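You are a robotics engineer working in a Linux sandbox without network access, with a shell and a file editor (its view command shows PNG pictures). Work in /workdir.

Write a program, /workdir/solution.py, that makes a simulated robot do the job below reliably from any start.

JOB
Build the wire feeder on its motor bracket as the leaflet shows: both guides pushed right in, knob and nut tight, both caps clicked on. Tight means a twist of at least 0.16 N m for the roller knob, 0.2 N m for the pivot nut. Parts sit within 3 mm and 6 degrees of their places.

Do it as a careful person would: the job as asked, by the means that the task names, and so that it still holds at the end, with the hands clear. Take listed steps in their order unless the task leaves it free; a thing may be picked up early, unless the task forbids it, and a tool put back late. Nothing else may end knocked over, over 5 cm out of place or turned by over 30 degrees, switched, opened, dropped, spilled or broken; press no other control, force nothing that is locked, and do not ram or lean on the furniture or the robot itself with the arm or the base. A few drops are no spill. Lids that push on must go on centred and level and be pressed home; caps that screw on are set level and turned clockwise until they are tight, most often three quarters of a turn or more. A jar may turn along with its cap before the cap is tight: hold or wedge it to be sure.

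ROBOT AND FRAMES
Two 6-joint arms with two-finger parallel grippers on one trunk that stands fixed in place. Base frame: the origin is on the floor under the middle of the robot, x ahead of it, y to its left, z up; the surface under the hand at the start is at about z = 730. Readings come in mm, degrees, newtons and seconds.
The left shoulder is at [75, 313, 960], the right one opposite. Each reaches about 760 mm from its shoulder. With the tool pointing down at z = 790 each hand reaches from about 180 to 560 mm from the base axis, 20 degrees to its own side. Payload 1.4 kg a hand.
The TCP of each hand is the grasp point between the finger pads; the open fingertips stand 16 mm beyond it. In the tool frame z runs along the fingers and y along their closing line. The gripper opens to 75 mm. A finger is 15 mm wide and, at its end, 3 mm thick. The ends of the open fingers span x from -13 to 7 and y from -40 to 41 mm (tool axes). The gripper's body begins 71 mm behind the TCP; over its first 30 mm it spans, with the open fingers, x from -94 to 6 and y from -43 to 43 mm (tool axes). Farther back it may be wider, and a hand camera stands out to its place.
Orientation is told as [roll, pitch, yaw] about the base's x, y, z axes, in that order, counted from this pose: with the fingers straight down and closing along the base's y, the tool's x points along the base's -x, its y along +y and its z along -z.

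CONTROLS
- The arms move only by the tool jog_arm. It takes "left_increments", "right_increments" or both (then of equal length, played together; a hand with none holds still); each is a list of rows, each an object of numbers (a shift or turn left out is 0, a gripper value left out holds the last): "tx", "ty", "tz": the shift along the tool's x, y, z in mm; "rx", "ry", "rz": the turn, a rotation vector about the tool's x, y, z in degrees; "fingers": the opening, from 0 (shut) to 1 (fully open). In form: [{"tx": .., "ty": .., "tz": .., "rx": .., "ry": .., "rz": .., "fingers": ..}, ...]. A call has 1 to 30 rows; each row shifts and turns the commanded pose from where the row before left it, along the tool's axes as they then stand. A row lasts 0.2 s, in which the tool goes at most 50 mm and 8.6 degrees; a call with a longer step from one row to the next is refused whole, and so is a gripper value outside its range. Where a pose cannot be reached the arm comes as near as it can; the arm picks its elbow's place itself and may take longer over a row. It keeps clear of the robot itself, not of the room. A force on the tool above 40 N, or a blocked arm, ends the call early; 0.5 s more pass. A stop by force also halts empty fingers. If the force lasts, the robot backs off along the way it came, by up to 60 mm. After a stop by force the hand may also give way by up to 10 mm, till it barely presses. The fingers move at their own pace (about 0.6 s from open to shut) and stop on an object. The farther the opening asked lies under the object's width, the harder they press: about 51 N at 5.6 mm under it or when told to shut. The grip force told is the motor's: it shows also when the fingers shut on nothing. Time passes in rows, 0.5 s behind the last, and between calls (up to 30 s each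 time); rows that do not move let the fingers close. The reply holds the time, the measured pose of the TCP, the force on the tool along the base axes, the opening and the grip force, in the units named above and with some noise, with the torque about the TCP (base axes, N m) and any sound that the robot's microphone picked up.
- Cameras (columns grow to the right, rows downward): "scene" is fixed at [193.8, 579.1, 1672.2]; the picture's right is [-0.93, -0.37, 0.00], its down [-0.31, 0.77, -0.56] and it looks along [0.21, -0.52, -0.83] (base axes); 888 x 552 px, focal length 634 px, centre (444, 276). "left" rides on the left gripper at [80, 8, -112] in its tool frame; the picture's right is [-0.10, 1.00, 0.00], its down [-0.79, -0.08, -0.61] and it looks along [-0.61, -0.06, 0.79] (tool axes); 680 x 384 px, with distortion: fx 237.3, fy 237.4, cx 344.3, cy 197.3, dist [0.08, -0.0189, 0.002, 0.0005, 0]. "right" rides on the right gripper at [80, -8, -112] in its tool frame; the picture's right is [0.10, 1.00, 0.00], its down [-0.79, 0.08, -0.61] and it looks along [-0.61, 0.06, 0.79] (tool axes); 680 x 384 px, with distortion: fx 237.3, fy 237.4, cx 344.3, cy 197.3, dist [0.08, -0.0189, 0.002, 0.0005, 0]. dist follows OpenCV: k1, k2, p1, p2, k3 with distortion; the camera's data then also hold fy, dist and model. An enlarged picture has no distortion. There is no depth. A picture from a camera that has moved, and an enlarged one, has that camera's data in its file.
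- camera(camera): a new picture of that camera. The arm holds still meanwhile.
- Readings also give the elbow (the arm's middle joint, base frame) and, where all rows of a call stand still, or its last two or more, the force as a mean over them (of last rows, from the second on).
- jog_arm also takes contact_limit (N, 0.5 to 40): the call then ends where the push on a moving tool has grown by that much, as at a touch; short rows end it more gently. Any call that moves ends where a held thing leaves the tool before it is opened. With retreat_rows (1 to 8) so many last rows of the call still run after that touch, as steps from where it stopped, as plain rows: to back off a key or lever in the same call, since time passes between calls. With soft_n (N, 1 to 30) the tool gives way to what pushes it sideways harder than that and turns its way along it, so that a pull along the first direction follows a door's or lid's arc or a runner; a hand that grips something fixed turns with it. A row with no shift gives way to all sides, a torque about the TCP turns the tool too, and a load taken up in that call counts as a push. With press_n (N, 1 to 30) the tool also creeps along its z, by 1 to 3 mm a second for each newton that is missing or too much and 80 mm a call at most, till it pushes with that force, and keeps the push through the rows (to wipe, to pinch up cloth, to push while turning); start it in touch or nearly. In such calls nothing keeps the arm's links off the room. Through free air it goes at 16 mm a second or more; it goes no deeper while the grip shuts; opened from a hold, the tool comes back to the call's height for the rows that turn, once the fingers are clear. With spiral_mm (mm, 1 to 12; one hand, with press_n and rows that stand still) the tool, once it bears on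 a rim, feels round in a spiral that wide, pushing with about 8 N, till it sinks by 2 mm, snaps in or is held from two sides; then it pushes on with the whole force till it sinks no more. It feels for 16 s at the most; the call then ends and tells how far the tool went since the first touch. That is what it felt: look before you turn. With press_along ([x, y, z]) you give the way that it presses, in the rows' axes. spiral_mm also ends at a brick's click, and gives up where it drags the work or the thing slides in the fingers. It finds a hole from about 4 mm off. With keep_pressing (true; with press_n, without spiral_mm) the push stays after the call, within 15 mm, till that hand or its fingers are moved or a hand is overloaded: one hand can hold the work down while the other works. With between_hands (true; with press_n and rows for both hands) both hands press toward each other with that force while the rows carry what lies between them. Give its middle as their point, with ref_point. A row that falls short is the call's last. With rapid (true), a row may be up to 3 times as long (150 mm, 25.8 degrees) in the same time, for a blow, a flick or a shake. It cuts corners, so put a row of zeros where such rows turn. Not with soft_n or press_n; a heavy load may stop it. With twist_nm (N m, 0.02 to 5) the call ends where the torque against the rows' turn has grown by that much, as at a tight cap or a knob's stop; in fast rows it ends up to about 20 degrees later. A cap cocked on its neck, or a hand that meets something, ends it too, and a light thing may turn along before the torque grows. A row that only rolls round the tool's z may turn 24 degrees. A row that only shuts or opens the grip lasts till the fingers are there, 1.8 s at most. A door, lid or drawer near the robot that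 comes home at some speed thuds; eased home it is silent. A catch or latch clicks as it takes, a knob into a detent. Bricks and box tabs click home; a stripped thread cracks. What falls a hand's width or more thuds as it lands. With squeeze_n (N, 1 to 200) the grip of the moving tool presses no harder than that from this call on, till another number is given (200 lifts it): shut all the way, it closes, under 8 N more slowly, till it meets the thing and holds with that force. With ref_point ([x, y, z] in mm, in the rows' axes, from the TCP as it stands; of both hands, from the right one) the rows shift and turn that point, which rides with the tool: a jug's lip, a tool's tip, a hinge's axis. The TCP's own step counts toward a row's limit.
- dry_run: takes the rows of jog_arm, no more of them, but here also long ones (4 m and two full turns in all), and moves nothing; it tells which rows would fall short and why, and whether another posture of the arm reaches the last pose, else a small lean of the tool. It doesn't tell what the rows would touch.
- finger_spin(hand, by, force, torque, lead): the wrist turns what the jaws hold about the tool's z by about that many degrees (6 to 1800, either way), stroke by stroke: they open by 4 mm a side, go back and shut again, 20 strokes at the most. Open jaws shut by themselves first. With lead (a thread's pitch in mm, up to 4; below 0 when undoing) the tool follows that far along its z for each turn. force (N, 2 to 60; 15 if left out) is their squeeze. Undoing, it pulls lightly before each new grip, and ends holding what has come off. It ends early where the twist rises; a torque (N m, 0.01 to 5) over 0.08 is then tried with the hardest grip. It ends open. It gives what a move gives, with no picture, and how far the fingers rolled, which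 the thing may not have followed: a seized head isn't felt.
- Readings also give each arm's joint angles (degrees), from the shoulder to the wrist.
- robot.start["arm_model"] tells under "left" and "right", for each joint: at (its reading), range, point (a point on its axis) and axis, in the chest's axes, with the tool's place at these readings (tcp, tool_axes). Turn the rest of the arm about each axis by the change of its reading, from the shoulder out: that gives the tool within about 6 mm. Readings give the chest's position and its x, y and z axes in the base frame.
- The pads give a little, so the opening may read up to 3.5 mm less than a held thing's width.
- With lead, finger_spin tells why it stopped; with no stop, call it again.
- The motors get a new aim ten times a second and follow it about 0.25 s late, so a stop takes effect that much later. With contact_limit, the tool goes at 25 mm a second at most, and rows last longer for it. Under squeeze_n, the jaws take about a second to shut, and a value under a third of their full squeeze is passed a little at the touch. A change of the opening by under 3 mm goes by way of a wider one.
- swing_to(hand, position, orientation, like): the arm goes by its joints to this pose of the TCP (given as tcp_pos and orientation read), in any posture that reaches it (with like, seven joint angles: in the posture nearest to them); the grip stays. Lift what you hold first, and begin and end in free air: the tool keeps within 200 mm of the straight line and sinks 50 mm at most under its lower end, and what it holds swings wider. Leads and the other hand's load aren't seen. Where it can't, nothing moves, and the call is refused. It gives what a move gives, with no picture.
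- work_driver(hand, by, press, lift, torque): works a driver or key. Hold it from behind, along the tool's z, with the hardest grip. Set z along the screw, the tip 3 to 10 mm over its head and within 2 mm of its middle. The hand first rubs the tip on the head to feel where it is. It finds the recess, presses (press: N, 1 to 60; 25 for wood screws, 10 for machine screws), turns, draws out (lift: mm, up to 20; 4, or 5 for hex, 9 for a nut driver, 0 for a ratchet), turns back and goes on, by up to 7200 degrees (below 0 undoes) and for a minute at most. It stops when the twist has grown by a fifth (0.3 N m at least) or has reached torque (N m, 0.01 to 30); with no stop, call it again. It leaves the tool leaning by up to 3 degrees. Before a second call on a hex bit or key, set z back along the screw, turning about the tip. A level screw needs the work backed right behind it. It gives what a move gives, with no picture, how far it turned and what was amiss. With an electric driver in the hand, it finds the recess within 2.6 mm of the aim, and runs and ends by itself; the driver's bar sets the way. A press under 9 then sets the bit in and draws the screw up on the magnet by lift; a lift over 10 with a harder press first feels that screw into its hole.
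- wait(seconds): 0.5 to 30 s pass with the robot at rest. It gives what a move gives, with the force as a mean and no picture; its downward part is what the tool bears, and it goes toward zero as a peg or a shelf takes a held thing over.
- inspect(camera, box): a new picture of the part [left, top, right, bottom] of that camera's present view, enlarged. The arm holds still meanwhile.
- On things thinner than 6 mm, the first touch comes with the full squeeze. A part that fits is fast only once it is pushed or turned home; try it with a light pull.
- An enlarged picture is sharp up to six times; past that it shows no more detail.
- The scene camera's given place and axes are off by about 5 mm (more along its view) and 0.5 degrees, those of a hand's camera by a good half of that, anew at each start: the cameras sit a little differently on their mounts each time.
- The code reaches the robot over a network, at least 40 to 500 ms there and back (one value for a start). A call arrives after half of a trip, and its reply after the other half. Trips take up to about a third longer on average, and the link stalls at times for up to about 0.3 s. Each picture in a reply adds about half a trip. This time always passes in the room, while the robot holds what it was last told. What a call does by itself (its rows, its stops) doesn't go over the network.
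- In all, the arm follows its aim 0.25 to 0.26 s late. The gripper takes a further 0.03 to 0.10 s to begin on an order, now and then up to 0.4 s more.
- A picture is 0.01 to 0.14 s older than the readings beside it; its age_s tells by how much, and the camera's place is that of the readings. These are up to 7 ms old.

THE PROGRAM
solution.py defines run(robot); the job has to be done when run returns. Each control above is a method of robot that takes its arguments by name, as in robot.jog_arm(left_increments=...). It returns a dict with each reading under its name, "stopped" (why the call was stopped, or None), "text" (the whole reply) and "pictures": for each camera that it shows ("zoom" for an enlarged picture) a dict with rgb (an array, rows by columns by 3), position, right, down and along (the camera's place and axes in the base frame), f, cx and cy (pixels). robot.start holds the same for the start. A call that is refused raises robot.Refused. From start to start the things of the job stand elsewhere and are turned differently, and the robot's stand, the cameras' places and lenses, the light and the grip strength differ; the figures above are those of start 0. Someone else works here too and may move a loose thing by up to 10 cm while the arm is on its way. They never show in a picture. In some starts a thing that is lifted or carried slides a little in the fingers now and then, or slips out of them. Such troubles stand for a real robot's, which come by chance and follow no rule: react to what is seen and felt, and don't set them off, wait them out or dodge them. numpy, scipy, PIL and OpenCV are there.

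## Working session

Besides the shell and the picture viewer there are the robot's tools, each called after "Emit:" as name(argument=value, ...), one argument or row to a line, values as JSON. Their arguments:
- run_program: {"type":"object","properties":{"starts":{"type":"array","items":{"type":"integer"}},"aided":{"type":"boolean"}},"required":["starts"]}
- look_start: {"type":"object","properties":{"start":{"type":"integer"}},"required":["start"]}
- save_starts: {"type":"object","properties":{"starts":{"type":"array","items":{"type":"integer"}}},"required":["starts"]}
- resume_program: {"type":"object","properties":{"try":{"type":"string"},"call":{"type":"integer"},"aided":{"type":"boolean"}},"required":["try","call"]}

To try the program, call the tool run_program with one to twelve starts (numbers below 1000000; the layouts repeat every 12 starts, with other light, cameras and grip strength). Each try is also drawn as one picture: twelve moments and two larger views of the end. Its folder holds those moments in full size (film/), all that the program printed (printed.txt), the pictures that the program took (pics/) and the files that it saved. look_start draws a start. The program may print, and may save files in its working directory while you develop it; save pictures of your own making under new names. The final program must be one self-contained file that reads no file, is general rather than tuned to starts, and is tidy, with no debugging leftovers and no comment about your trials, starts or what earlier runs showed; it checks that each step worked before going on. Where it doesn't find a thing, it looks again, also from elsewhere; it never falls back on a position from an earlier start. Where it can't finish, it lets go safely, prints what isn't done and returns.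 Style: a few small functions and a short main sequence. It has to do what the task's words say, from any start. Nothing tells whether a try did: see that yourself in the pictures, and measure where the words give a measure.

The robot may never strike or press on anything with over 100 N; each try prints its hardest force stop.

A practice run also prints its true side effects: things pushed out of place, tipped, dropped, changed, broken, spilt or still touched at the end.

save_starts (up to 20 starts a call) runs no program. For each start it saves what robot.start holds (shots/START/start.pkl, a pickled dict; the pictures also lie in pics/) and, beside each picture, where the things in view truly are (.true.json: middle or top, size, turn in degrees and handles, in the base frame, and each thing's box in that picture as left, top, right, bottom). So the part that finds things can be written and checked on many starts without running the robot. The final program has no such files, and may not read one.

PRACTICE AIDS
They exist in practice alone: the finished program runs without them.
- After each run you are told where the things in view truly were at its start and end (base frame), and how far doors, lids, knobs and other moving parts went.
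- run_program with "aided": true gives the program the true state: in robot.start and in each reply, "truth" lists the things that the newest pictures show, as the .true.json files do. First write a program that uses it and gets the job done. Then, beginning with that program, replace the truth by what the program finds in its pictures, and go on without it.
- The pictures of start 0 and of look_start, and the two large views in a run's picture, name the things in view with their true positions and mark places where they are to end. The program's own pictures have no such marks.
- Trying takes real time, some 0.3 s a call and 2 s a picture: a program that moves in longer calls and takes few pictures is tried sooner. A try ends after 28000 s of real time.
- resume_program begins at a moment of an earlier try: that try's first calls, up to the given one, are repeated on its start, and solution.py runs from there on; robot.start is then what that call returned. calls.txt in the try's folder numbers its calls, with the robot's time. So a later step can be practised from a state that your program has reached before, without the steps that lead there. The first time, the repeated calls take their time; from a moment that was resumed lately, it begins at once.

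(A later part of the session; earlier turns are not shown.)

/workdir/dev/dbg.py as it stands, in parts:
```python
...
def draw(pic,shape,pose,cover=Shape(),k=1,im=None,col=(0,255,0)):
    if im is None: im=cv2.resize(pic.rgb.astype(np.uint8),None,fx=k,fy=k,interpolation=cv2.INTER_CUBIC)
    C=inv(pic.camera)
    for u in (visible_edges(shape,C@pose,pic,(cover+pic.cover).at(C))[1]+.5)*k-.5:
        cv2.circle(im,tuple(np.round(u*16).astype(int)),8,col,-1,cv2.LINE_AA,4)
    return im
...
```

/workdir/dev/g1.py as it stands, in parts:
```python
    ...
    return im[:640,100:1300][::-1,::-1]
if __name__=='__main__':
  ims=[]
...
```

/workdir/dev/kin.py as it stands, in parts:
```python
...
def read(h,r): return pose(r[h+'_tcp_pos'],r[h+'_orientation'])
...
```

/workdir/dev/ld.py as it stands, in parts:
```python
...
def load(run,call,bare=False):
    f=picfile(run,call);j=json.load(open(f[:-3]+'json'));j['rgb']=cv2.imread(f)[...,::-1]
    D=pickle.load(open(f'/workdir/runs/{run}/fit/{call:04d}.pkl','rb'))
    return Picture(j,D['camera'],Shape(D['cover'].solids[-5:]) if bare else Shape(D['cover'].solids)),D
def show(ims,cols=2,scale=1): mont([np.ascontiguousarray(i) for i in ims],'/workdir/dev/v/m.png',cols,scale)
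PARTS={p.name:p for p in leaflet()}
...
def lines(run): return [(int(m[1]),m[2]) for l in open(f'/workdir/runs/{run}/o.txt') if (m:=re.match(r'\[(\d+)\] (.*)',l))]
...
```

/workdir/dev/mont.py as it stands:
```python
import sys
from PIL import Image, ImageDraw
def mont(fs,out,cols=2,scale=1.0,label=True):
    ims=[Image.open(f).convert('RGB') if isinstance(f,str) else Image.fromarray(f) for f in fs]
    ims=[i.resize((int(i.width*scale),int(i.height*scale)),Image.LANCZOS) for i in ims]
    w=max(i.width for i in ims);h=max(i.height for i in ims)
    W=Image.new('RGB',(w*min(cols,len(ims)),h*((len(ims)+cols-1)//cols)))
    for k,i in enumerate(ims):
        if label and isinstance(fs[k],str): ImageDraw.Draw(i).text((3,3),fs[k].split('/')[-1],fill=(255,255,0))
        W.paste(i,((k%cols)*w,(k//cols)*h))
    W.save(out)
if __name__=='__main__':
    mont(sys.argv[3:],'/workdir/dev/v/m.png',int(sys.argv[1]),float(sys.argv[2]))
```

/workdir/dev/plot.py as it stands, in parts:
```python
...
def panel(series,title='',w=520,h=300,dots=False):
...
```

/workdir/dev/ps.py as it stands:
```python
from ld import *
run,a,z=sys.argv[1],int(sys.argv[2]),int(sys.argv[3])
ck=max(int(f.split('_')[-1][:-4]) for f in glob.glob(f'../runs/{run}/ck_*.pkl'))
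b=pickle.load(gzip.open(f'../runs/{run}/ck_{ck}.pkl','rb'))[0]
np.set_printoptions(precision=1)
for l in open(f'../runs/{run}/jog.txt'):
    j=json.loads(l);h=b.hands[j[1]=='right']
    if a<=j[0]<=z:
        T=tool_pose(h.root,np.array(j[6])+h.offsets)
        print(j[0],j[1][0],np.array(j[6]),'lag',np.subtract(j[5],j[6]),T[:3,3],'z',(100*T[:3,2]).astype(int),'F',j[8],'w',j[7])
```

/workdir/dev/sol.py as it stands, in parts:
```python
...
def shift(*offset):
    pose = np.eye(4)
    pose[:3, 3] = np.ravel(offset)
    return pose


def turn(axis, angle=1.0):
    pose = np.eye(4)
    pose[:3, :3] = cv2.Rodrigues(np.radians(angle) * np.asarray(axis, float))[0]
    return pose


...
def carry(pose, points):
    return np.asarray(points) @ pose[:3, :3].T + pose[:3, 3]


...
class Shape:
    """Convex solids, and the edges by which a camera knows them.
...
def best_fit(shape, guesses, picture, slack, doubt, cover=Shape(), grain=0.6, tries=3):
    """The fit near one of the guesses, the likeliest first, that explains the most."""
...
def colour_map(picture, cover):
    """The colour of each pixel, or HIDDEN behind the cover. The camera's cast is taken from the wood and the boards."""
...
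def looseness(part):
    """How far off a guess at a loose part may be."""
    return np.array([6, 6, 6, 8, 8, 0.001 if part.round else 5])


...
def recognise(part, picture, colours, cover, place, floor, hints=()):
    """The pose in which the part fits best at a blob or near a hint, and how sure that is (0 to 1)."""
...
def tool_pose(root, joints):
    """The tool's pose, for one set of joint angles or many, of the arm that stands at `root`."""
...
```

```bash
cd /workdir/dev; ls ../runs/040_start58/fit | grep jpg | awk -F. '$1>=255 && $1<=290' | tr '\n' ' '; grep "blob.*roller knob" ../runs/040_start58/o.txt | cut -c1-170; python3 mont.py 3 0.7 ../runs/040_start58/fit/{0264,0266,0271,0275,0291}.jpg ../runs/040_start51/fit/{0836,0839,0848,0860}.jpg; python3 ps.py 040_start58 585 618 | cut -c1-170 | head -14
```

```text
0255.jpg 0256.jpg 0260.jpg 0261.jpg 0264.jpg 0266.jpg 0271.jpg 0272.jpg 0274.jpg 0275.jpg 0276.jpg 0278.jpg 0279.jpg 0280.jpg 0282.jpg 0283.jpg 0284.jpg 0286.jpg 0287.jpg 0288.jpg 0290.jpg [39] blob [230.91  17.42 744.  ] [('drive roller', 0.73), ('roller knob', 0.35), ('bearing cap', 0.09)]
[40] blob [242.04 141.4  744.  ] [('drive roller', 0.1), ('roller knob', 0.19), ('bearing cap', 0.07)]
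[43] blob [ 161.91 -321.12  744.  ] [('drive roller', 0.03), ('roller knob', 0.01), ('bearing cap', 0.0)]
[45] blob [ 160.65 -244.3   744.  ] [('drive roller', 0.0), ('roller knob', 0.0), ('bearing cap', 0.01)]
[47] blob [ 237.   -591.46  744.  ] [('drive roller', 0.18), ('roller knob', 0.0), ('bearing cap', 0.03)]
[54] blob [ 371.81 -534.99  744.  ] [('drive roller', 0.02), ('roller knob', 0.01), ('bearing cap', 0.03)]
[59] blob [581.36 -56.23 744.  ] [('drive roller', 0.03), ('roller knob', 0.03), ('bearing cap', 0.0)]
[62] blob [ 522.5  -539.78  744.  ] [('drive roller', 0.03), ('roller knob', 0.02), ('bearing cap', 0.04)]
[64] blob [ 621.82 -294.84  744.  ] [('drive roller', 0.03), ('roller knob', 0.08), ('bearing cap', 0.0)]
[70] blob [164.3 111.  744. ] [('drive roller', 0.0), ('roller knob', 0.0), ('bearing cap', 0.0)]
[72] blob [246.25 152.22 744.  ] [('drive roller', 0.07), ('roller knob', 0.27), ('bearing cap', 0.06)]
[74] blob [ 247.47 -110.01  744.  ] [('drive roller', 0.06), ('roller knob', 0.04), ('bearing cap', 0.03)]
[76] blob [303.83 254.54 744.  ] [('drive roller', 0.03), ('roller knob', 0.05), ('bearing cap', 0.11)]
[79] blob [164.19 329.21 744.  ] [('drive roller', 0.0), ('roller knob', 0.0), ('bearing cap', 0.01)]
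[81] blob [282.75 422.94 744.  ] [('drive roller', 0.0), ('roller knob', 0.0), ('bearing cap', 0.0)]
[83] blob [305.55 254.86 744.  ] [('drive roller', 0.02), ('roller knob', 0.04), ('bearing cap', 0.06)]
[85] blob [404.58 505.05 744.  ] [('drive roller', 0.0), ('roller knob', 0.0), ('bearing cap', 0.17)]
[90] blob [328.53 235.41 744.  ] [('drive roller', 0.05), ('roller knob', 0.07), ('bearing cap', 0.07)]
[94] blob [320.21 264.45 744.  ] [('drive roller', 0.06), ('roller knob', 0.05), ('bearing cap', 0.07)]
[96] blob [401.59 423.6  744.  ] [('drive roller', 0.0), ('roller knob', 0.0), ('bearing cap', 0.0)]
[98] blob [331.36 227.54 744.  ] [('drive roller', 0.03), ('roller knob', 0.07), ('bearing cap', 0.07)]
[100] blob [515.97 424.94 744.  ] [('drive roller', 0.0), ('roller knob', 0.0), ('bearing cap', 0.0)]
[104] blob [590.54  18.78 744.  ] [('drive roller', 0.0), ('roller knob', 0.0), ('bearing cap', 0.0)]
[107] blob [503.85 489.14 744.  ] [('drive roller', 0.0), ('roller knob', 0.0), ('bearing cap', 0.0)]
585 l [-14.8  35.  101.5  47.7 -27.1  70. ] lag [ 0.3 -0.6  0.5 -1.5  1.4  0.7] [370.4 104.7 839.7] z [-20 -43 -87] F [2.4, -11.3, 12.6] w 26.7
589 l [-13.7  35.9 101.7  47.4 -29.6  69.3] lag [-0.3  0.9  0.2 -1.2  0.1  0.3] [370.6 106.  838.8] z [-21 -46 -85] F [-0.6, -12.1, 15.0] w 26.7
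593 l [-14.3  35.2 101.8  47.4 -28.   70.1] lag [ 0.1 -0.5 -0.1 -1.4  1.7  0.3] [370.7 105.4 839.4] z [-20 -44 -87] F [1.4, -10.2, 13.6] w 26.7
594 l [-14.4  35.1 101.4  48.3 -27.5  70.7] lag [ 0.  -1.4 -0.3  1.  -0.6 -0.5] [369.8 106.4 840.5] z [-21 -43 -87] F [-1.6, -10.9, 10.0] w 26.7
595 l [ -1.8  24.8 110.2  48.4   7.5  75.4] lag [0. 0. 0. 0. 0. 0.] [374.6 270.6 825.8] z [ -8  11 -98] F [-0.2, -0.4, 0.1] w 26.7
596 l [ -1.2  29.3 111.3  38.7 -14.2  76.1] lag [-1.5  5.9  3.3 -6.9  4.8  0.5] [397.  211.8 815. ] z [ -1 -25 -96] F [-3.7, 6.7, 28.4] w 26.7
597 l [ -1.1  28.6 111.   39.2 -15.1  76. ] lag [-0.2  0.7  0.3 -0.5  0.8  0. ] [398.4 210.7 820.9] z [ -1 -27 -96] F [-3.8, -0.5, 2.2] w 26.7
598 l [ -1.5  28.7 111.7  38.2 -14.1  76.1] lag [-1.2  6.5  2.9 -6.4  4.6  0.5] [396.8 210.9 816.3] z [ -1 -25 -96] F [-4.1, 5.2, 27.8] w 26.7
599 l [ -1.1  28.2 111.6  38.5 -15.1  76. ] lag [-0.4  0.5  0.1 -0.3  1.   0.1] [398.  210.4 820.8] z [  0 -27 -96] F [-2.0, 0.3, 3.7] w 26.7
600 l [ -1.6  28.8 112.   37.9 -14.6  76.8] lag [-1.1  6.3  2.6 -6.1  5.1 -0.2] [395.9 208.8 815.2] z [ -1 -26 -96] F [-4.3, 5.6, 27.2] w 26.7
601 l [ -1.2  28.3 111.9  38.3 -15.7  76.5] lag [-0.3  0.6  0.1 -0.4  1.1  0.3] [397.  207.9 820.6] z [  0 -28 -95] F [-2.4, 0.7, 4.6] w 26.7
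602 l [ -1.4  28.9 111.6  38.3 -14.5  76.3] lag [-1.3  6.3  3.  -6.5  5.1  0.3] [396.9 210.1 816.4] z [ -1 -26 -96] F [-4.0, 5.3, 28.4] w 26.7
603 l [ -1.2  28.4 111.5  38.7 -15.4  76.5] lag [-0.2  0.5  0.1 -0.4  0.9 -0.2] [397.6 208.7 820.9] z [  0 -27 -96] F [-0.5, 0.5, 2.2] w 26.7
604 l [ -1.3  29.2 111.3  38.6 -14.4  75.9] lag [-1.4  5.9  3.3 -6.8  4.9  0.6] [396.9 211.1 815.2] z [ -1 -26 -96] F [-4.2, 5.7, 28.9] w 26.7
```

View /workdir/dev/v/m.png

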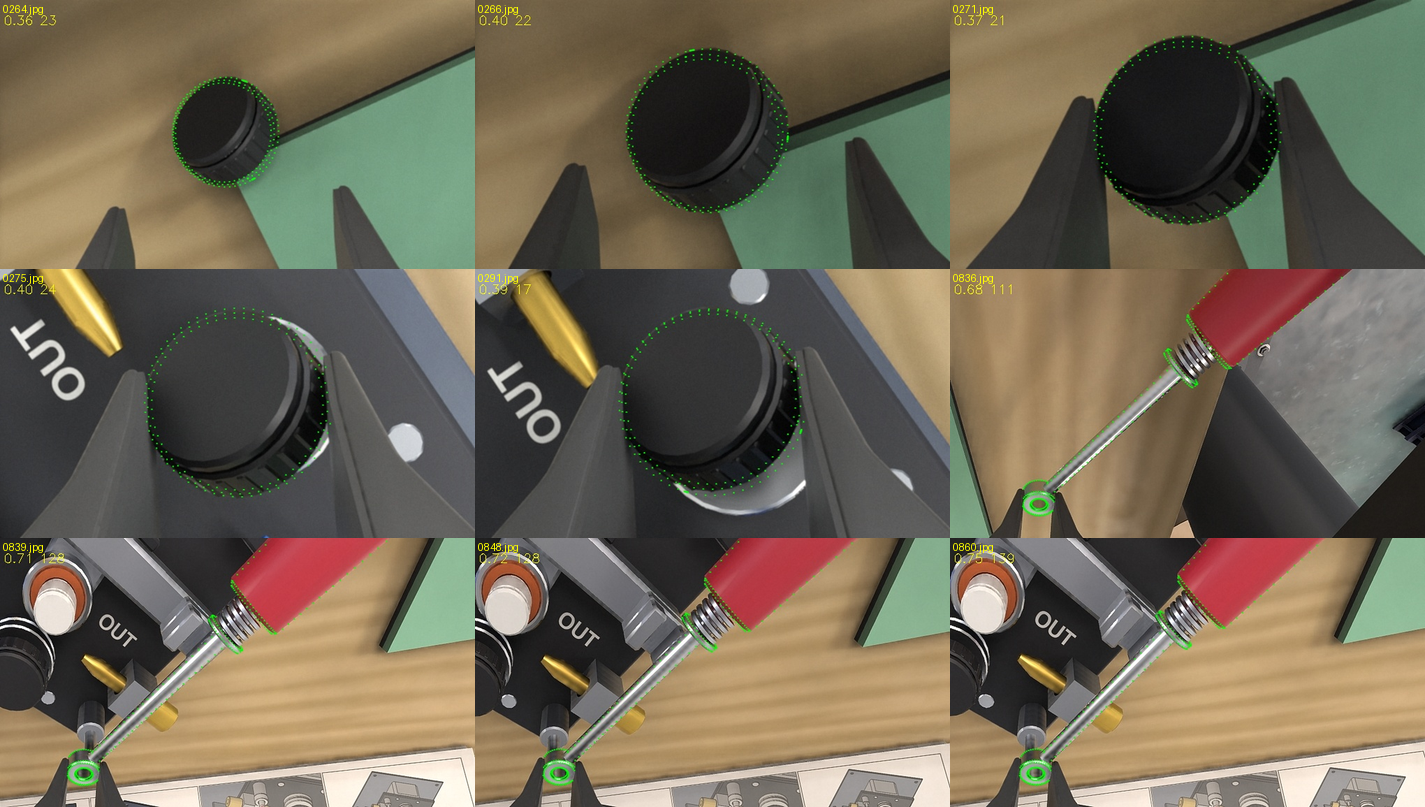

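```bash
cd /workdir/dev; python3 ps.py 040_start58 270 594 | awk 'NR%3==0' | cut -c1-150 | tr -s ' '; grep -h "SAID" ../runs/040_start58/o.txt | head -5;  ./rg 040_start58 330 600 '\] held\|swing\|off' | awk 'NR%4==0' | cut -c1-100
```

```text
277 l [-24. 36.6 97.7 40.7 -29.8 97.2] lag [ 0.1 1.2 0.2 -0.4 0.4 -0.2] [390.1 25.5 848.5] z [-15 -48 -85] F [-5.2, 1.2, 2.6] w 26.9
289 l [-21.3 40.4 98.8 37.2 -40.2 94. ] lag [ 0. -1.1 0.8 0.4 0.8 -0.3] [389.8 24.8 843.5] z [-21 -62 -75] F [6.6, -3.5, -2.7] w 26.9
301 l [-23.7 37.6 98.8 38.3 -32.7 96.4] lag [ 0. -1.1 -0.3 1.6 0.9 0.2] [388. 22.4 844.1] z [-17 -52 -83] F [-1.4, -0.9, -2.4] w 26.9
313 l [-23.5 37.3 98.8 38.6 -32. 96.7] lag [ 0.4 -1.3 0.4 1.5 1.5 0.2] [389. 24.4 844.6] z [-16 -51 -83] F [1.8, -5.5, -2.4] w 26.9
325 l [-23.9 35.7 98.7 40.5 -29. 96.4] lag [ 0.4 -0.3 0.5 0.5 0.7 -0.4] [387.8 28.9 848.6] z [-15 -47 -86] F [4.4, -4.6, 0.3] w 26.8
337 l [-23.8 36.4 98.2 40.6 -29.3 96.3] lag [-0.6 1.3 0.9 -1.4 2.1 0.7] [388.5 28.9 846.9] z [-15 -47 -86] F [-0.2, -1.8, 7.4] w 26.8
349 l [-20.4 39. 100.7 36.1 -39.6 93.1] lag [-0.2 2.2 -0.5 -0.1 -0.4 -0.3] [389.1 32.2 844.4] z [-19 -62 -76] F [-0.1, -3.1, 7.0] w 26.8
361 l [-25. 35.9 97.9 40.8 -26.8 97.6] lag [ 0.1 -0.7 0.2 0.2 1.1 -0.1] [387.8 25.4 846.3] z [-14 -44 -88] F [4.9, -3.8, 4.3] w 26.8
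373 l [-22.9 37.1 99.5 37.8 -32.4 95.5] lag [-0. -0.7 0.6 1.2 1.1 -0.4] [389.5 27.8 844.2] z [-15 -52 -83] F [5.1, -3.8, 5.1] w 26.8
385 l [-22.9 37.1 100. 37.2 -32.7 95.3] lag [-0. 0. 0.4 1.6 1.6 -0.4] [388.8 27.9 843.4] z [-15 -53 -83] F [5.9, -5.3, 7.0] w 26.8
397 l [-22.8 37.2 100.6 36.8 -32.7 95.3] lag [ 0.3 1.3 0.1 1.7 1.4 -0.6] [386.8 29.2 840.4] z [-16 -53 -83] F [1.8, -7.1, 8.4] w 26.8
409 l [-22.5 37.4 100.8 36.6 -33.5 94.2] lag [ 0.5 1.2 0.4 1.6 0.3 -0.5] [386.1 30.2 840.1] z [-16 -54 -82] F [2.7, -7.6, 6.9] w 26.8
421 l [-22.1 37.4 101. 36.7 -33.8 94. ] lag [ 0.4 1.3 0.4 1.3 1.3 -0.6] [385.9 32.5 839.9] z [-16 -54 -82] F [1.0, -8.9, 8.3] w 26.8
433 l [-21.5 36.8 102.2 36.1 -34. 93.4] lag [-0.2 1.5 -0.8 -0. 0. -0.3] [384.8 37. 839.9] z [-16 -54 -82] F [0.8, -7.9, 9.1] w 26.8
445 l [-21. 37.1 101.2 38.6 -33.3 90.5] lag [ 0.3 1.5 -0.1 1.5 1.8 -1. ] [382.5 42.7 839.6] z [-18 -53 -82] F [2.5, -10.0, 10.0] w 26.8
457 l [-19.5 36.9 101. 41.9 -32.6 85.6] lag [ 0.1 1.7 -0.4 0.5 1. -0.6] [377.6 57. 840.1] z [-20 -51 -83] F [3.6, -9.0, 9.0] w 26.8
469 l [-18.7 37. 100.5 43.9 -32.3 82.1] lag [ 0.1 0.1 0. 0.3 1.4 -0.5] [374.7 64.1 840.7] z [-21 -50 -83] F [0.7, -8.5, 6.5] w 26.8
481 l [-18.5 37.1 100.6 43.8 -32.3 80.7] lag [ 0.3 0.5 0.3 0.8 1.9 -0.4] [374.8 65.9 840.1] z [-21 -50 -83] F [3.8, -11.4, 8.6] w 26.8
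493 l [-18. 36.9 100.3 45.5 -30.9 78. ] lag [ 0.5 1.4 -0.3 1. 1.8 -1. ] [372.1 73.2 839.8] z [-22 -48 -84] F [-1.9, -11.3, 9.6] w 26.8
505 l [-18.5 36.4 100.3 45.4 -29.6 77.6] lag [ 0.5 0.9 0.5 -0.9 1.7 -0. ] [372. 73.3 839.8] z [-21 -46 -86] F [-0.3, -12.8, 11.3] w 26.8
517 l [-17.6 36.4 100.8 45.3 -30.5 77.5] lag [ 0. 0.8 0.2 -0.3 0.4 -0.4] [372. 76.8 839.8] z [-21 -47 -85] F [0.0, -11.7, 9.9] w 26.8
529 l [-17.6 35.7 101.1 45.6 -28.6 76.6] lag [ 0.5 1.4 0.1 -0.9 2. -0.6] [371.6 81.6 839.6] z [-20 -45 -86] F [-3.6, -12.3, 12.3] w 26.8
541 l [-16.6 35.4 101.3 46.3 -28.1 75.5] lag [ 0. 1.3 -0.2 -0.4 1.3 -0.5] [372. 89.3 839.8] z [-20 -44 -87] F [-1.9, -11.8, 12.4] w 26.8
553 l [-16.5 35. 101.4 46.5 -27. 74.2] lag [ 0.4 0.5 0.6 -1.6 2.4 -0.2] [371.7 92.9 839.6] z [-19 -42 -88] F [0.0, -13.6, 11.8] w 26.8
565 l [-13.7 36.7 100.7 48.8 -29.8 69.4] lag [ 0.2 1.3 0.4 -1.4 2.1 0.2] [370.4 105.5 838.9] z [-23 -46 -85] F [-0.6, -12.7, 14.6] w 26.8
577 l [-13.4 37. 100.7 48.7 -30.4 69.1] lag [-0.2 1.5 0.3 -1.5 2.2 0.2] [370.8 106. 838.6] z [-23 -47 -84] F [-1.2, -12.6, 15.2] w 26.7
589 l [-13.7 35.9 101.7 47.4 -29.6 69.3] lag [-0.3 0.9 0.2 -1.2 0.1 0.3] [370.6 106. 838.8] z [-21 -46 -85] F [-0.6, -12.1, 15.0] w 26.7
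[595] SAID ['stopped in row 11 (left hand): the force on the tool passed its limit at 40 N (the readings are from after the stop); the commanded pose is now the measured one']
[342] bracket left [ 1.19 -2.02 0.24 0.03 0.09 -0.2 ] 0.72
[358] bracket left [-0.3 1.46 -1.05 0.12 -0.12 0.25] 0.72
[374] bracket left [-0.24 -0.04 0.62 0.04 0.02 0.05] 0.72
[390] bracket left [-0.29 -0.47 -0.6 -0.17 0.03 0.05] 0.73
[406] bracket left [-0.14 -0.43 -0.24 -0.02 -0.09 -0.11] 0.72
[422] bracket left [-1.49 -0.1 -0.17 -0. 0.11 -0.28] 0.74
[438] bracket left [-3.31 -1.33 -0.3 -0.02 0.07 -0.86] 0.72
[454] bracket left [-5.37 -2.24 -0.68 -0.21 -0.05 -1.19] 0.71
[470] bracket left [-1.82 -0.73 0.55 0.1 0.04 -0.83] 0.72
[486] bracket left [-3.59 -1.53 0.17 0.09 0.01 -1.36] 0.72
[502] bracket left [ 0.42 0.14 0.06 0.01 -0.09 0.04] 0.71
[518] bracket left [-0.49 -0.66 -0.8 -0.11 -0.02 -0.09] 0.70
[534] bracket left [-1.38 0.02 -0.31 0.02 0.06 -0.1 ] 0.72
[550] bracket left [-2.11 -0.17 0.87 0.07 -0.08 -0.17] 0.70
[566] bracket left [-0.67 -0.37 -1.05 -0.11 0.07 0.06] 0.72
[582] bracket left [ 0.32 0.06 1.01 0.06 -0.07 -0.06] 0.71
[593] CHECKPOINT roller knob t 496.40 cpu 104.80
[595] CHECKPOINT roller knob t 511.00 cpu 115.53
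[597] CHECKPOINT roller knob t 525.50 cpu 126.15
[599] CHECKPOINT roller knob t 540.60 cpu 137.46
```

```bash
cd /workdir/dev; cat > t1.py <<'EOF'
from ld import *
import collections
W=collections.defaultdict(list)
for d in sorted(glob.glob('/workdir/runs/03[57]_*')+glob.glob('/workdir/runs/040_*')):
    r=d.split('/')[-1];p=None;w=None
    for c,l in lines(r):
        if l.startswith('CHECKPOINT'): p=' '.join(l.split()[1:3])
        if l.startswith('closed'): w=float(l.split()[1])
        if l.startswith('held') and w: W[p].append((w,float(l.split(']')[-1].split()[0])));w=None
for p,v in W.items():
    v=np.array(v);print(p,np.percentile(v[:,0],[0,5,50,95,100]),'q',np.sort(v[:,1])[:5],np.median(v[:,1]))
EOF
python3 t1.py; cat ld.py
```

```text
inlet guide [12.4 12.5 12.6 12.9 12.9] q [0.53 0.7  0.74 0.74 0.79] 0.85
outlet guide [12.2  12.36 12.5  12.74 12.8 ] q [0.52 0.53 0.59 0.62 0.62] 0.76
drive roller [28.1  28.2  28.65 29.1  29.2 ] q [0.65 0.69 0.7  0.71 0.73] 0.81
roller knob [25.1  25.18 25.5  25.82 26.9 ] q [0.37 0.56 0.63 0.66 0.68] 0.74
pressure arm [17.1  17.13 17.5  18.   21.1 ] q [0.19 0.21 0.22 0.48 0.5 ] 0.63
pivot nut [23.   23.07 23.45 23.8  23.8 ] q [0.69 0.7  0.71 0.72 0.73] 0.79
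pressure bearing [24.  24.1 24.5 24.8 24.8] q [0.82 0.83 0.84 0.84 0.84] 0.88
bearing cap [12.5 12.9 13.2 13.3 13.4] q [0.54 0.58 0.62 0.66 0.69] 0.85
tension lever [12.7  12.8  13.7  18.62 18.7 ] q [0.14 0.36 0.38 0.39 0.39] 0.66
lever cap [12.9  12.9  13.05 13.3  13.3 ] q [0.73 0.81 0.82 0.82 0.84] 0.87
from dbg import *
from mont import mont
sol.log=lambda *a:print(*[f'{x:.2f}' if isinstance(x,(float,np.floating)) else x for x in a])
def picfile(run,call):
    d=f'/workdir/runs/{run}'
    calls=[int(l.split()[0]) for l in open(d+'/calls.txt') if 'inspect' in l]
    fs=sorted(glob.glob(d+'/pics/*zoom.png'),key=lambda f:int(f.split('/')[-1].split('_')[0]))
    return fs[calls.index(call)-len(calls)]
def load(run,call,bare=False):
    f=picfile(run,call);j=json.load(open(f[:-3]+'json'));j['rgb']=cv2.imread(f)[...,::-1]
    D=pickle.load(open(f'/workdir/runs/{run}/fit/{call:04d}.pkl','rb'))
    return Picture(j,D['camera'],Shape(D['cover'].solids[-5:]) if bare else Shape(D['cover'].solids)),D
def show(ims,cols=2,scale=1): mont([np.ascontiguousarray(i) for i in ims],'/workdir/dev/v/m.png',cols,scale)
PARTS={p.name:p for p in leaflet()}
def refine(make,par,obs,fixed=(),iters=5,reach=1.2,doubt=(5,5,5,5,5,5),hold=0.5):
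    """obs: list of [pic,world pose]"""
    keys=[k for k in par if k not in fixed]
    for it in range(iters):
        sp=reach*(0.3**(it/max(1,iters-1)))
        S=make(**par);SS=[make(**{**par,k:par[k]+1e-4}) for k in keys]
        H=np.eye(len(keys))*hold;g=np.zeros(len(keys));res=[];keep=[]
        for o in obs:
            pic=o[0];C=inv(pic.camera);pose=C@o[1];eye=inv(pose)[:3,3];P,Tn=S.outline(eye);D=[]
            for s in SS:
                Q=s.outline(eye)[0];D.append((Q-P)/1e-4 if Q.shape==P.shape else P*0)
            D=np.array(D);D[:,np.abs(D).max((0,2))>5]=0
            f=~S.hides(P,eye)&~pic.cover.at(C).hides(carry(pose,P),np.zeros(3))&pic.shows(pic.project(carry(pose,P)))
            if f.sum()<10: continue
            px=pic.project(carry(pose,P[f]));al=unit(pic.project(carry(pose,P[f]+.1*Tn[f]))-px)
            e=EdgeSearch(pic,(P[f],px,al[:,::-1]*[1,-1]),pose,sp*2);gaps,w,J=e.match(pose,sp*.6)
            J=np.c_[J,np.einsum('ni,kni->nk',J[:,:3],D[:,f])]
            A=(J.T*w)@J;A[:6,:6]+=np.diag(.05/np.square(o[2] if len(o)>2 else doubt));b=(J.T*w)@gaps;res.append((np.sqrt((w*gaps**2).sum()/w.sum()),np.minimum(2*w,1).mean()))
            Ai=inv(A[:6,:6]);H+=A[6:,6:]-A[6:,:6]@Ai@A[:6,6:];g+=b[6:]-A[6:,:6]@Ai@b[:6];keep.append((o,Ai,A[:6,6:],b[:6]))
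        d=np.linalg.solve(H,g)
        for o,Ai,C,b in keep: o[1]=o[1]@from_step(Ai@(b-C@d))
        for k,v in zip(keys,d): par[k]+=v
    print('rms,q',np.mean(res,0),' '.join(f'{k}={v:.2f}' for k,v in par.items()))
    return par
import re,inspect
def lines(run): return [(int(m[1]),m[2]) for l in open(f'/workdir/runs/{run}/o.txt') if (m:=re.match(r'\[(\d+)\] (.*)',l))]
def defaults(f): return {k:v.default for k,v in inspect.signature(f).parameters.items()}
BR=bracket_shape()
def pairs(runs,name,hmax):
    """(picture, seat pose, fitted pose) while the part is on its post"""
    out=[]
    for r in runs:
        cur=b=None
        for c,l in lines(r):
            if l.startswith('CHECKPOINT'): cur=[k for k in PARTS if k in l][0]
            if l.startswith('bracket'): b=c
            if cur and name in cur and (l.startswith('seated') or l.startswith('off ') and float(l.split(']')[1].split()[0])<hmax):
                try: p,D=load(r,b);p2,D2=load(r,b+1)
                except Exception: continue
                T,q=best_fit(BR,[D['T']],p,2,(3,)*6)
                out.append((p2,T@PARTS[cur].seat,D2['T'],r,b+1,l.startswith('seated')))
    return out
```

```bash
cd /workdir/dev; cat > t2.py <<'EOF'
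from ld import *
import matplotlib; matplotlib.use('Agg'); import matplotlib.pyplot as plt
def series(run,side):
    out=[]
    root=np.array([60,300*(1 if side=='left' else -1),960.])
    for l in open(f'../runs/{run}/jog.txt'):
        c,h,t,n,a,o,m,w,F,T,x=json.loads(l)
        if h!=side: continue
        m=np.array(m);P=tool_pose(root,m);Q=tool_pose(root,m+0.01*np.eye(6))
        Jv=np.degrees((Q-P)[:,:3,3])/0.01/1000;Jw=np.array([Rotation.from_matrix(q[:3,:3]@P[:3,:3].T).as_rotvec(degrees=True)/0.01 for q in Q])
        tau=-(Jv@F+Jw@T)
        out.append([c,*(np.array(o)-m),*(tau/JOINT_STIFFNESS)])
    return np.array(out)
if __name__=='__main__':
  fig,ax=plt.subplots(6,2,figsize=(14,9))
  for k,(run,side) in enumerate((('040_start58','left'),('040_start56','right'))):
    S_=series(run,side)
    for j in range(6): ax[j,k].plot(S_[:,0],S_[:,7+j]-S_[:,1+j],'.',ms=3);ax[j,k].set_ylim(-6,6);ax[j,k].grid()
  plt.tight_layout();plt.savefig('v/m.png',dpi=80)
EOF
python3 t2.py 2>&1 | tail -3; cat plot.py | head -20
```

```text
    import matplotlib; matplotlib.use('Agg'); import matplotlib.pyplot as plt
    ^^^^^^^^^^^^^^^^^
ModuleNotFoundError: No module named 'matplotlib'
import numpy as np,cv2
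COL=[(0,0,0),(255,0,0),(0,140,0),(0,0,255),(200,120,0),(160,0,160),(0,160,160)]
def panel(series,title='',w=520,h=300,dots=False):
    im=np.full((h,w,3),255,np.uint8)
    series=[(np.arange(len(s)),np.asarray(s)) if not isinstance(s,tuple) else (np.asarray(s[0]),np.asarray(s[1])) for s in series]
    xs=np.concatenate([s[0] for s in series]);ys=np.concatenate([s[1] for s in series])
    x0,x1,y0,y1=xs.min(),xs.max()+1e-9,np.nanmin(ys),np.nanmax(ys)+1e-9
    f=lambda x,y:(int(45+(x-x0)/(x1-x0)*(w-55)),int(h-20-(y-y0)/(y1-y0)*(h-40)))
    for y in np.linspace(y0,y1,5):
        cv2.line(im,f(x0,y),f(x1,y),(220,220,220));cv2.putText(im,f'{y:.2f}',(0,f(x0,y)[1]+4),0,.38,(0,0,0))
    for x in np.linspace(x0,x1,5): cv2.putText(im,f'{x:.1f}',(f(x,y0)[0]-20,h-4),0,.38,(0,0,0))
    for (x,y),c in zip(series,COL*5):
        P=[f(a,b) for a,b in zip(x,y) if b==b]
        if not dots: cv2.polylines(im,[np.array(P)],False,c,1,cv2.LINE_AA)
        for p in P: cv2.circle(im,p,2,c,-1)
    cv2.putText(im,title,(50,12),0,.45,(0,0,0))
    return im
```

```bash
cd /workdir/dev; python3 - <<'EOF'
s=open('t2.py').read()
s=s.replace("import matplotlib; matplotlib.use('Agg'); import matplotlib.pyplot as plt","from plot import panel")
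s=s[:s.index("  fig,ax")]+"""  SS=[series(*a) for a in (('040_start58','left'),('040_start56','right'))]
  show([panel([(s[:,0],np.clip(s[:,7+j]-s[:,1+j],-6,6))],f'joint {j}: lag from force - lag from ordered',700,150,True) for j in range(6) for s in SS],2,1)
"""
open('t2.py','w').write(s)
EOF
python3 t2.py
```

```text
(no output)
```

View /workdir/dev/v/m.png

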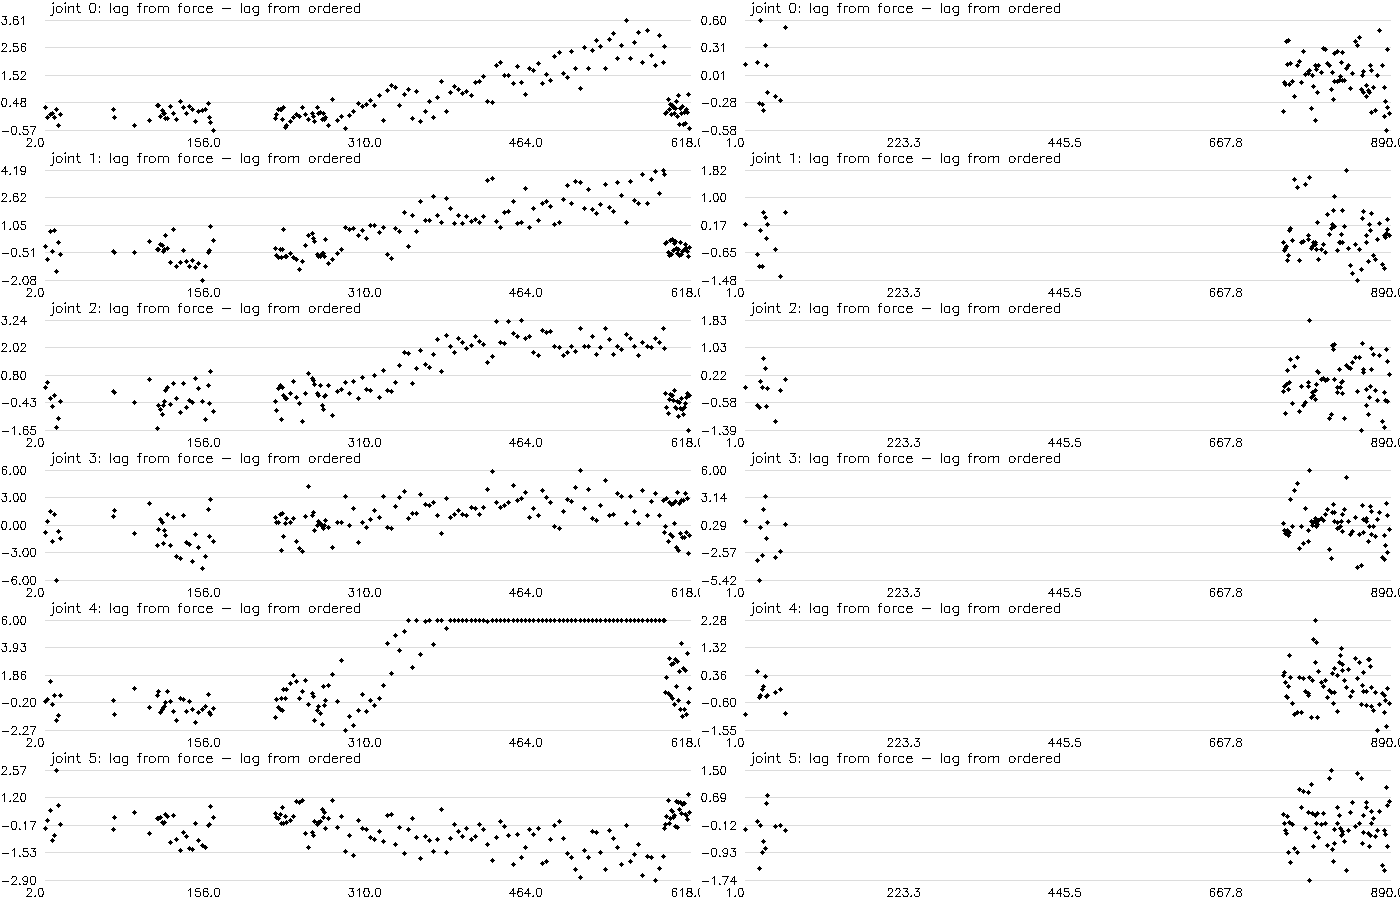

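```bash
cd /workdir/dev; cat > t3.py <<'EOF'
from ld import *
run='040_start58';p=PARTS['roller knob'];ims=[]
for call in (264,266):
    pic,D=load(run,call,True)
    place=carry(D['T'],p.mark);C=inv(pic.camera)
    res=[]
    for tilt in (0,15,22,30,38,45,55):
      for h in range(0,360,20):
        R=turn(Z,h)@turn(Y,tilt);g=shift(place)@R@shift(-p.mark)
        T,q,e=sol.best_fit(p.shape,[g],pic,5,looseness(p),Shape(),0.5,1)
        res.append((e,q,T))
        if tilt==0: break
    res.sort(key=lambda r:-r[0])
    for e,q,T in res[:6]: print(call,round(e,1),round(q,2),T[:3,2],T[:3,3])
    im=draw(pic,p.shape,res[0][2]);ims.append(im)
    ims.append(np.clip(pic.rgb*3,0,255).astype(np.uint8))
    col=colour_map(pic,Shape());print(recognise(p,pic,col,Shape(),place,735))
show(ims,2,1)
EOF
python3 t3.py; cat e2.py e3.py; head -30 ds.py
```

```text
264 63.7 0.6 [-0.84 -0.24  0.49] [251.8  153.24 739.81]
264 32.9 0.49 [-0.76 -0.2   0.62] [250.84 153.72 742.05]
264 29.9 0.45 [-0.84 -0.13  0.53] [251.58 152.78 741.9 ]
264 22.6 0.36 [-0.26  0.04  0.97] [245.14 151.34 739.29]
264 22.0 0.34 [-0.25 -0.01  0.97] [244.8  152.22 740.07]
264 21.3 0.4 [0.57 0.42 0.71] [237.17 146.74 738.99]
(array([[ -0.9 ,  -0.32,  -0.3 , 245.83],
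       [  0.32,  -0.95,   0.03, 151.51],
       [ -0.3 ,  -0.07,   0.95, 739.37],
       [  0.  ,   0.  ,   0.  ,   1.  ]]), np.float64(0.3589442093144563))
266 68.9 0.64 [-0.83 -0.24  0.5 ] [251.94 153.25 739.43]
266 29.0 0.47 [-0.85 -0.13  0.51] [251.65 152.34 741.21]
266 27.1 0.4 [-0.36 -0.04  0.93] [245.84 151.89 739.08]
266 24.2 0.45 [-0.75 -0.23  0.62] [250.74 153.54 740.47]
266 22.8 0.36 [-0.29  0.21  0.93] [244.43 148.81 738.87]
266 22.8 0.35 [-0.27 -0.07  0.96] [244.74 152.18 738.73]
(array([[ -0.43,   0.28,  -0.86, 252.04],
       [ -0.2 ,  -0.96,  -0.2 , 152.87],
       [ -0.88,   0.09,   0.47, 740.19],
       [  0.  ,   0.  ,   0.  ,   1.  ]]), np.float64(0.6426339585243345))
from ld import *
import importlib.util,multiprocessing
tag=sys.argv[1]
if tag=='old':
    sp=importlib.util.spec_from_file_location('o','old/sol_037.py');M=importlib.util.module_from_spec(sp);sys.modules['o']=M;sp.loader.exec_module(M)
else: M=sol
PP={p.name:p for p in M.leaflet()}
def job(d):
    p,D=load(d['run'],d['call']);cov=Shape(p.cover.solids[:-5]);p.cover=Shape(p.cover.solids[-5:])
    col=M.colour_map(p,cov)
    return {n:M.recognise(PP[n],p,col,cov,d['place'],TABLE+5) for n in d['names']}
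D=[d for d in pickle.load(open('ds.pkl','rb')) if d['run'].startswith('037')]
with multiprocessing.Pool(2) as P: R=P.map(job,D,4)
pickle.dump((D,R),open(f'e2_{tag}.pkl','wb'))
from ld import *
for tag in sys.argv[1:]:
    D,R=pickle.load(open(f'e2_{tag}.pkl','rb'));print('==',tag)
    for n in PARTS:
        t=[(r[n][1],d,r[n][0]) for d,r in zip(D,R) if n in r and d['true']==n];f=sorted([r[n][1] for d,r in zip(D,R) if n in r and d['true']!=n])
        e=np.array([abs(angle_between(T[:3,2],Z)-(d['tilt'] if 'guide' not in n else 84)) for s,d,T in t if s>.3])
        print(f'{n:17}',len(t),'true',np.sort([x[0] for x in t])[[0,1,2,3,len(t)//2]],'false',np.array(f[-4:]),'tilt err',np.sort(e)[[len(e)//2,-4,-3,-2,-1]].round(0))
"""dataset of close views of loose parts"""
from ld import *
def dataset(prefixes):
    out=[]
    for run in sorted(r.split('/')[-1] for p in prefixes for r in glob.glob(f'/workdir/runs/{p}_*')):
        T=tr.truth(int(run.split('start')[1])%12);touched=set();cur=None
        for c,l in lines(run):
            if l.startswith('CHECKPOINT'): cur=([k for k in PARTS if k in l] or [None])[0]
            if l.startswith(('closed','at grip')) or 'not where' in l or 'has moved' in l: touched.add(cur)
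            if not l.startswith(('blob','loose')): continue
            place=np.array(re.search(r'\[([^\]]*)\]',l)[1].split(),float)
            names=[k for k in PARTS if k in l];kind=l.split()[0]
            if kind=='loose':
                if names[0] in touched or float(l.split()[-1])<.2: continue
                D=pickle.load(open(f'/workdir/runs/{run}/fit/{c:04d}.pkl','rb'));place=carry(D['T'],PARTS[names[0]].mark)
            elif cur: 
                if not (run=='037_start40' and c in(823,)): continue
            true=[k for k in PARTS if k in T and norm(place[:2]-T[k]['centre'][:2])<14+PARTS[k].size*.45]
            true.sort(key=lambda k:norm(place[:2]-T[k]['centre'][:2]))
            true=true[0] if true else None
            if kind=='blob' and 'drive roller' in names: names.append('pressure bearing')
            out.append(dict(run=run,call=c,kind=kind,place=place,names=names,true=true,tilt=T[true]['tilt'] if true else None))
    return out
if __name__=='__main__':
    D=dataset(['035','037']);pickle.dump(D,open('ds.pkl','wb'))
    import collections
    print(len(D),collections.Counter((d['kind'],d['true'] in d['names']) for d in D))
    for n in PARTS: print(n,[tr.truth(l).get(n,{}).get('tilt') for l in range(12)])
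```

View /workdir/dev/v/m.png

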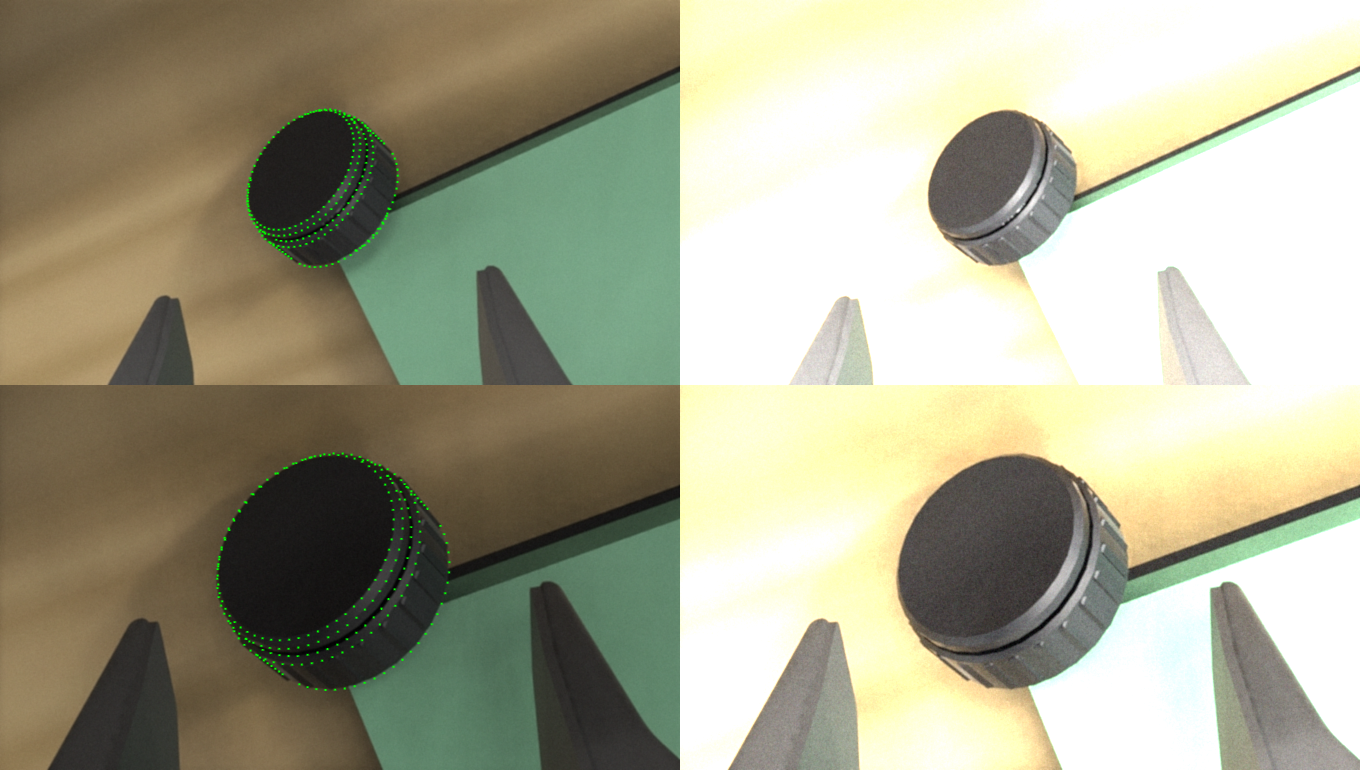

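```bash
cd /workdir/dev; grep -n "JOINT_RANGES =" old/src_037/40_arm.py; python3 -c "
import pickle
s=pickle.load(open('/workdir/shots/0/start.pkl','rb'));m=s['arm_model']['left']
print([j['range'] for j in (m['joints'] if 'joints' in m else m)])"; ./rg 040_start53 876 1010 '\] bracket\|swing\|\] off\|at grip' | cut -c1-135 | head -64
```

```text
9:JOINT_RANGES = np.array([[-100, 100], [-60, 115], [22, 172], [-88, 88], [-88, 88], [-118, 118]])
[877] seated bearing cap [ 0.49 -0.7 0.69 -0.72 -0.2 -0. ] 0.89
[877] CHECKPOINT tension lever t 1427.20 cpu 92.10
[877] plan tension lever 70.97 direct inf here -1.96 1 spin 90 tilt -127.50 3 hold 1
[880] loose tension lever [ 549.81 -222.67 767.98] [-0.08 0.99 0.07] moved [ 8.17 -3.15 21.7 ] 0.32
[880] TROUBLE the tension lever is not where it was
[880] CHECKPOINT tension lever t 1450.40 cpu 110.44
[884] blob [ 672.17 -208.64 744. ] [('tension lever', 0.49)]
[884] plan tension lever 11.05 direct 11.05 here 0.83 1 spin 0 tilt -22.50 3 hold 0
[887] loose tension lever [ 577. -215.19 735.67] [-0.01 -0.03 1. ] moved [ 1.78 0.94 -0.84] 0.41
[887] plan tension lever 7.14 direct 7.14 here -0.33 1 spin 0 tilt -22.50 3 hold 0
[889] near [ 1.2 1.52 -8.6 ] 0.44
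[889] TROUBLE the tension lever has moved
[889] CHECKPOINT tension lever t 1470.00 cpu 115.40
[889] plan tension lever 14.14 direct 14.14 here 1.96 1 spin 330 tilt -37.50 3 hold 0
[892] loose tension lever [ 578.33 -215.09 734.31] [-0.03 0.19 0.98] moved [ 1.32 0.22 -1.36] 0.47
[892] plan tension lever 10.23 direct 10.23 here 1.53 1 spin 330 tilt -37.50 3 hold 0
[894] near [ 1.35 -0.52 -0.25] 0.39
[897] closed 7.50 52.40
[898] TROUBLE the fingers missed the tension lever
[898] CHECKPOINT tension lever t 1488.50 cpu 118.90
[898] plan tension lever 14.33 direct 14.33 here 2.35 1 spin 30 tilt -37.50 4 hold 0
[901] loose tension lever [ 595.13 -202.24 720.23] [-0.09 0.08 0.99] moved [ 15.49 12.59 -13.75] 0.27
[901] plan tension lever 16.96 direct 16.96 here 2.20 1 spin 0 tilt -15.00 5 hold 0
[904] loose tension lever [ 578.21 -214.78 740.33] [ 0.44 0.89 -0.07] moved [-16.96 -12.6 20.1 ] 0.65
[904] plan tension lever 72.58 direct inf here -1.48 1 spin 90 tilt -127.50 3 hold 1
[907] loose tension lever [ 579.95 -217.63 739.96] [ 0.45 0.89 -0.07] moved [ 1.74 -2.85 -0.38] 0.58
[907] plan tension lever 51.97 direct inf here -21.30 1 spin 90 tilt -127.50 3 hold 1
[909] near [-0.33 -0.76 -0.94] 0.65
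[914] closed 18.50 52.50
[916] held tension lever [ 71.59 -3.87 -41.28] [-0.4 -1.02 0.24 -0.09 0.12 0.14] 0.56 70.57
[916] seat cost inf
[916] stopover [ 297.57 -251.67 737.29] [-0.98 -0.02 0.2 ] 69.08 66.25
[921] CHECKPOINT tension lever t 1558.10 cpu 145.22
[925] blob [ 288.62 -157.4 744. ] [('tension lever', 0.51)]
[925] plan tension lever 54.99 direct inf here -5.72 1 spin 285 tilt -90.00 3 hold 1
[928] loose tension lever [ 295.62 -251.65 730.35] [-0.98 -0.04 0.18] moved [ 5.28 2.58 -3.62] 0.53
[928] plan tension lever 51.60 direct inf here -8.35 1 spin 60 tilt -82.50 0 hold 1
[931] loose tension lever [ 290.24 -253.24 737.78] [0.99 0.03 0.12] moved [-5.38 -1.59 7.44] 0.46
[931] plan tension lever 54.72 direct inf here -11.40 1 spin 285 tilt -90.00 3 hold 1
[933] near [-2.03 -0.02 -3.13] 0.55
[936] closed 18.70 51.80
[938] held tension lever [88.87 4.53 9.03] [ 0.78 10.39 0.69 0.06 0.19 -4.61] 0.68 84.47
[938] seat cost inf
[938] stopover [309.51 -53.47 737.29] [-0.86 -0.47 0.2 ] 68.29 67.61
[944] CHECKPOINT tension lever t 1630.40 cpu 171.88
[948] blob [ 346.78 -138.79 744. ] [('tension lever', 0.57)]
[948] plan tension lever 54.96 direct inf here -5.42 1 spin 75 tilt -90.00 3 hold 1
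[951] loose tension lever [297.99 -58.63 738.12] [ 0.88 0.48 -0.01] moved [ 0.02 -1.36 1.04] 0.58
[951] plan tension lever 54.86 direct inf here -9.21 1 spin 75 tilt -90.00 3 hold 1
[953] near [-1.38 -0.21 0.36] 0.61
[956] closed 18.70 52.20
[958] held tension lever [89.45 -3.95 14.1 ] [-0.13 -0.1 0.04 0.02 0.08 -0.01] 0.79 111.30
[958] seat cost inf
[958] stopover [ 368.41 -144.01 737.29] [-0.84 -0.51 0.2 ] 68.87 68.25
[964] CHECKPOINT tension lever t 1700.50 cpu 196.25
[968] blob [309.35 -71.92 744. ] [('tension lever', 0.6)]
[968] plan tension lever 48.51 direct inf here -5.53 1 spin 300 tilt -75.00 0 hold 1
[971] loose tension lever [ 356.52 -154.76 734.96] [0.78 0.47 0.41] moved [-2.74 0.39 0.77] 0.54
[971] plan tension lever 40.78 direct inf here -9.03 1 spin 315 tilt -82.50 0 hold 1
[973] near [-0.46 -0.23 -0.56] 0.49
[979] closed 18.70 51.70
[981] held tension lever [85.38 1.85 26.92] [ 0.5 0.41 1.48 -0.02 1.06 -0.39] 0.61 61.30
[981] seat cost inf
[981] stopover [308.4 -52.45 734.05] [-0.5 -0.25 0.83] 40.20 39.67Traceback (most recent call last):
  File "<string>", line 4, in <module>
    print([j['range'] for j in (m['joints'] if 'joints' in m else m)])
           ~^^^^^^^^^
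TypeError: string indices must be integers, not 'str'
```

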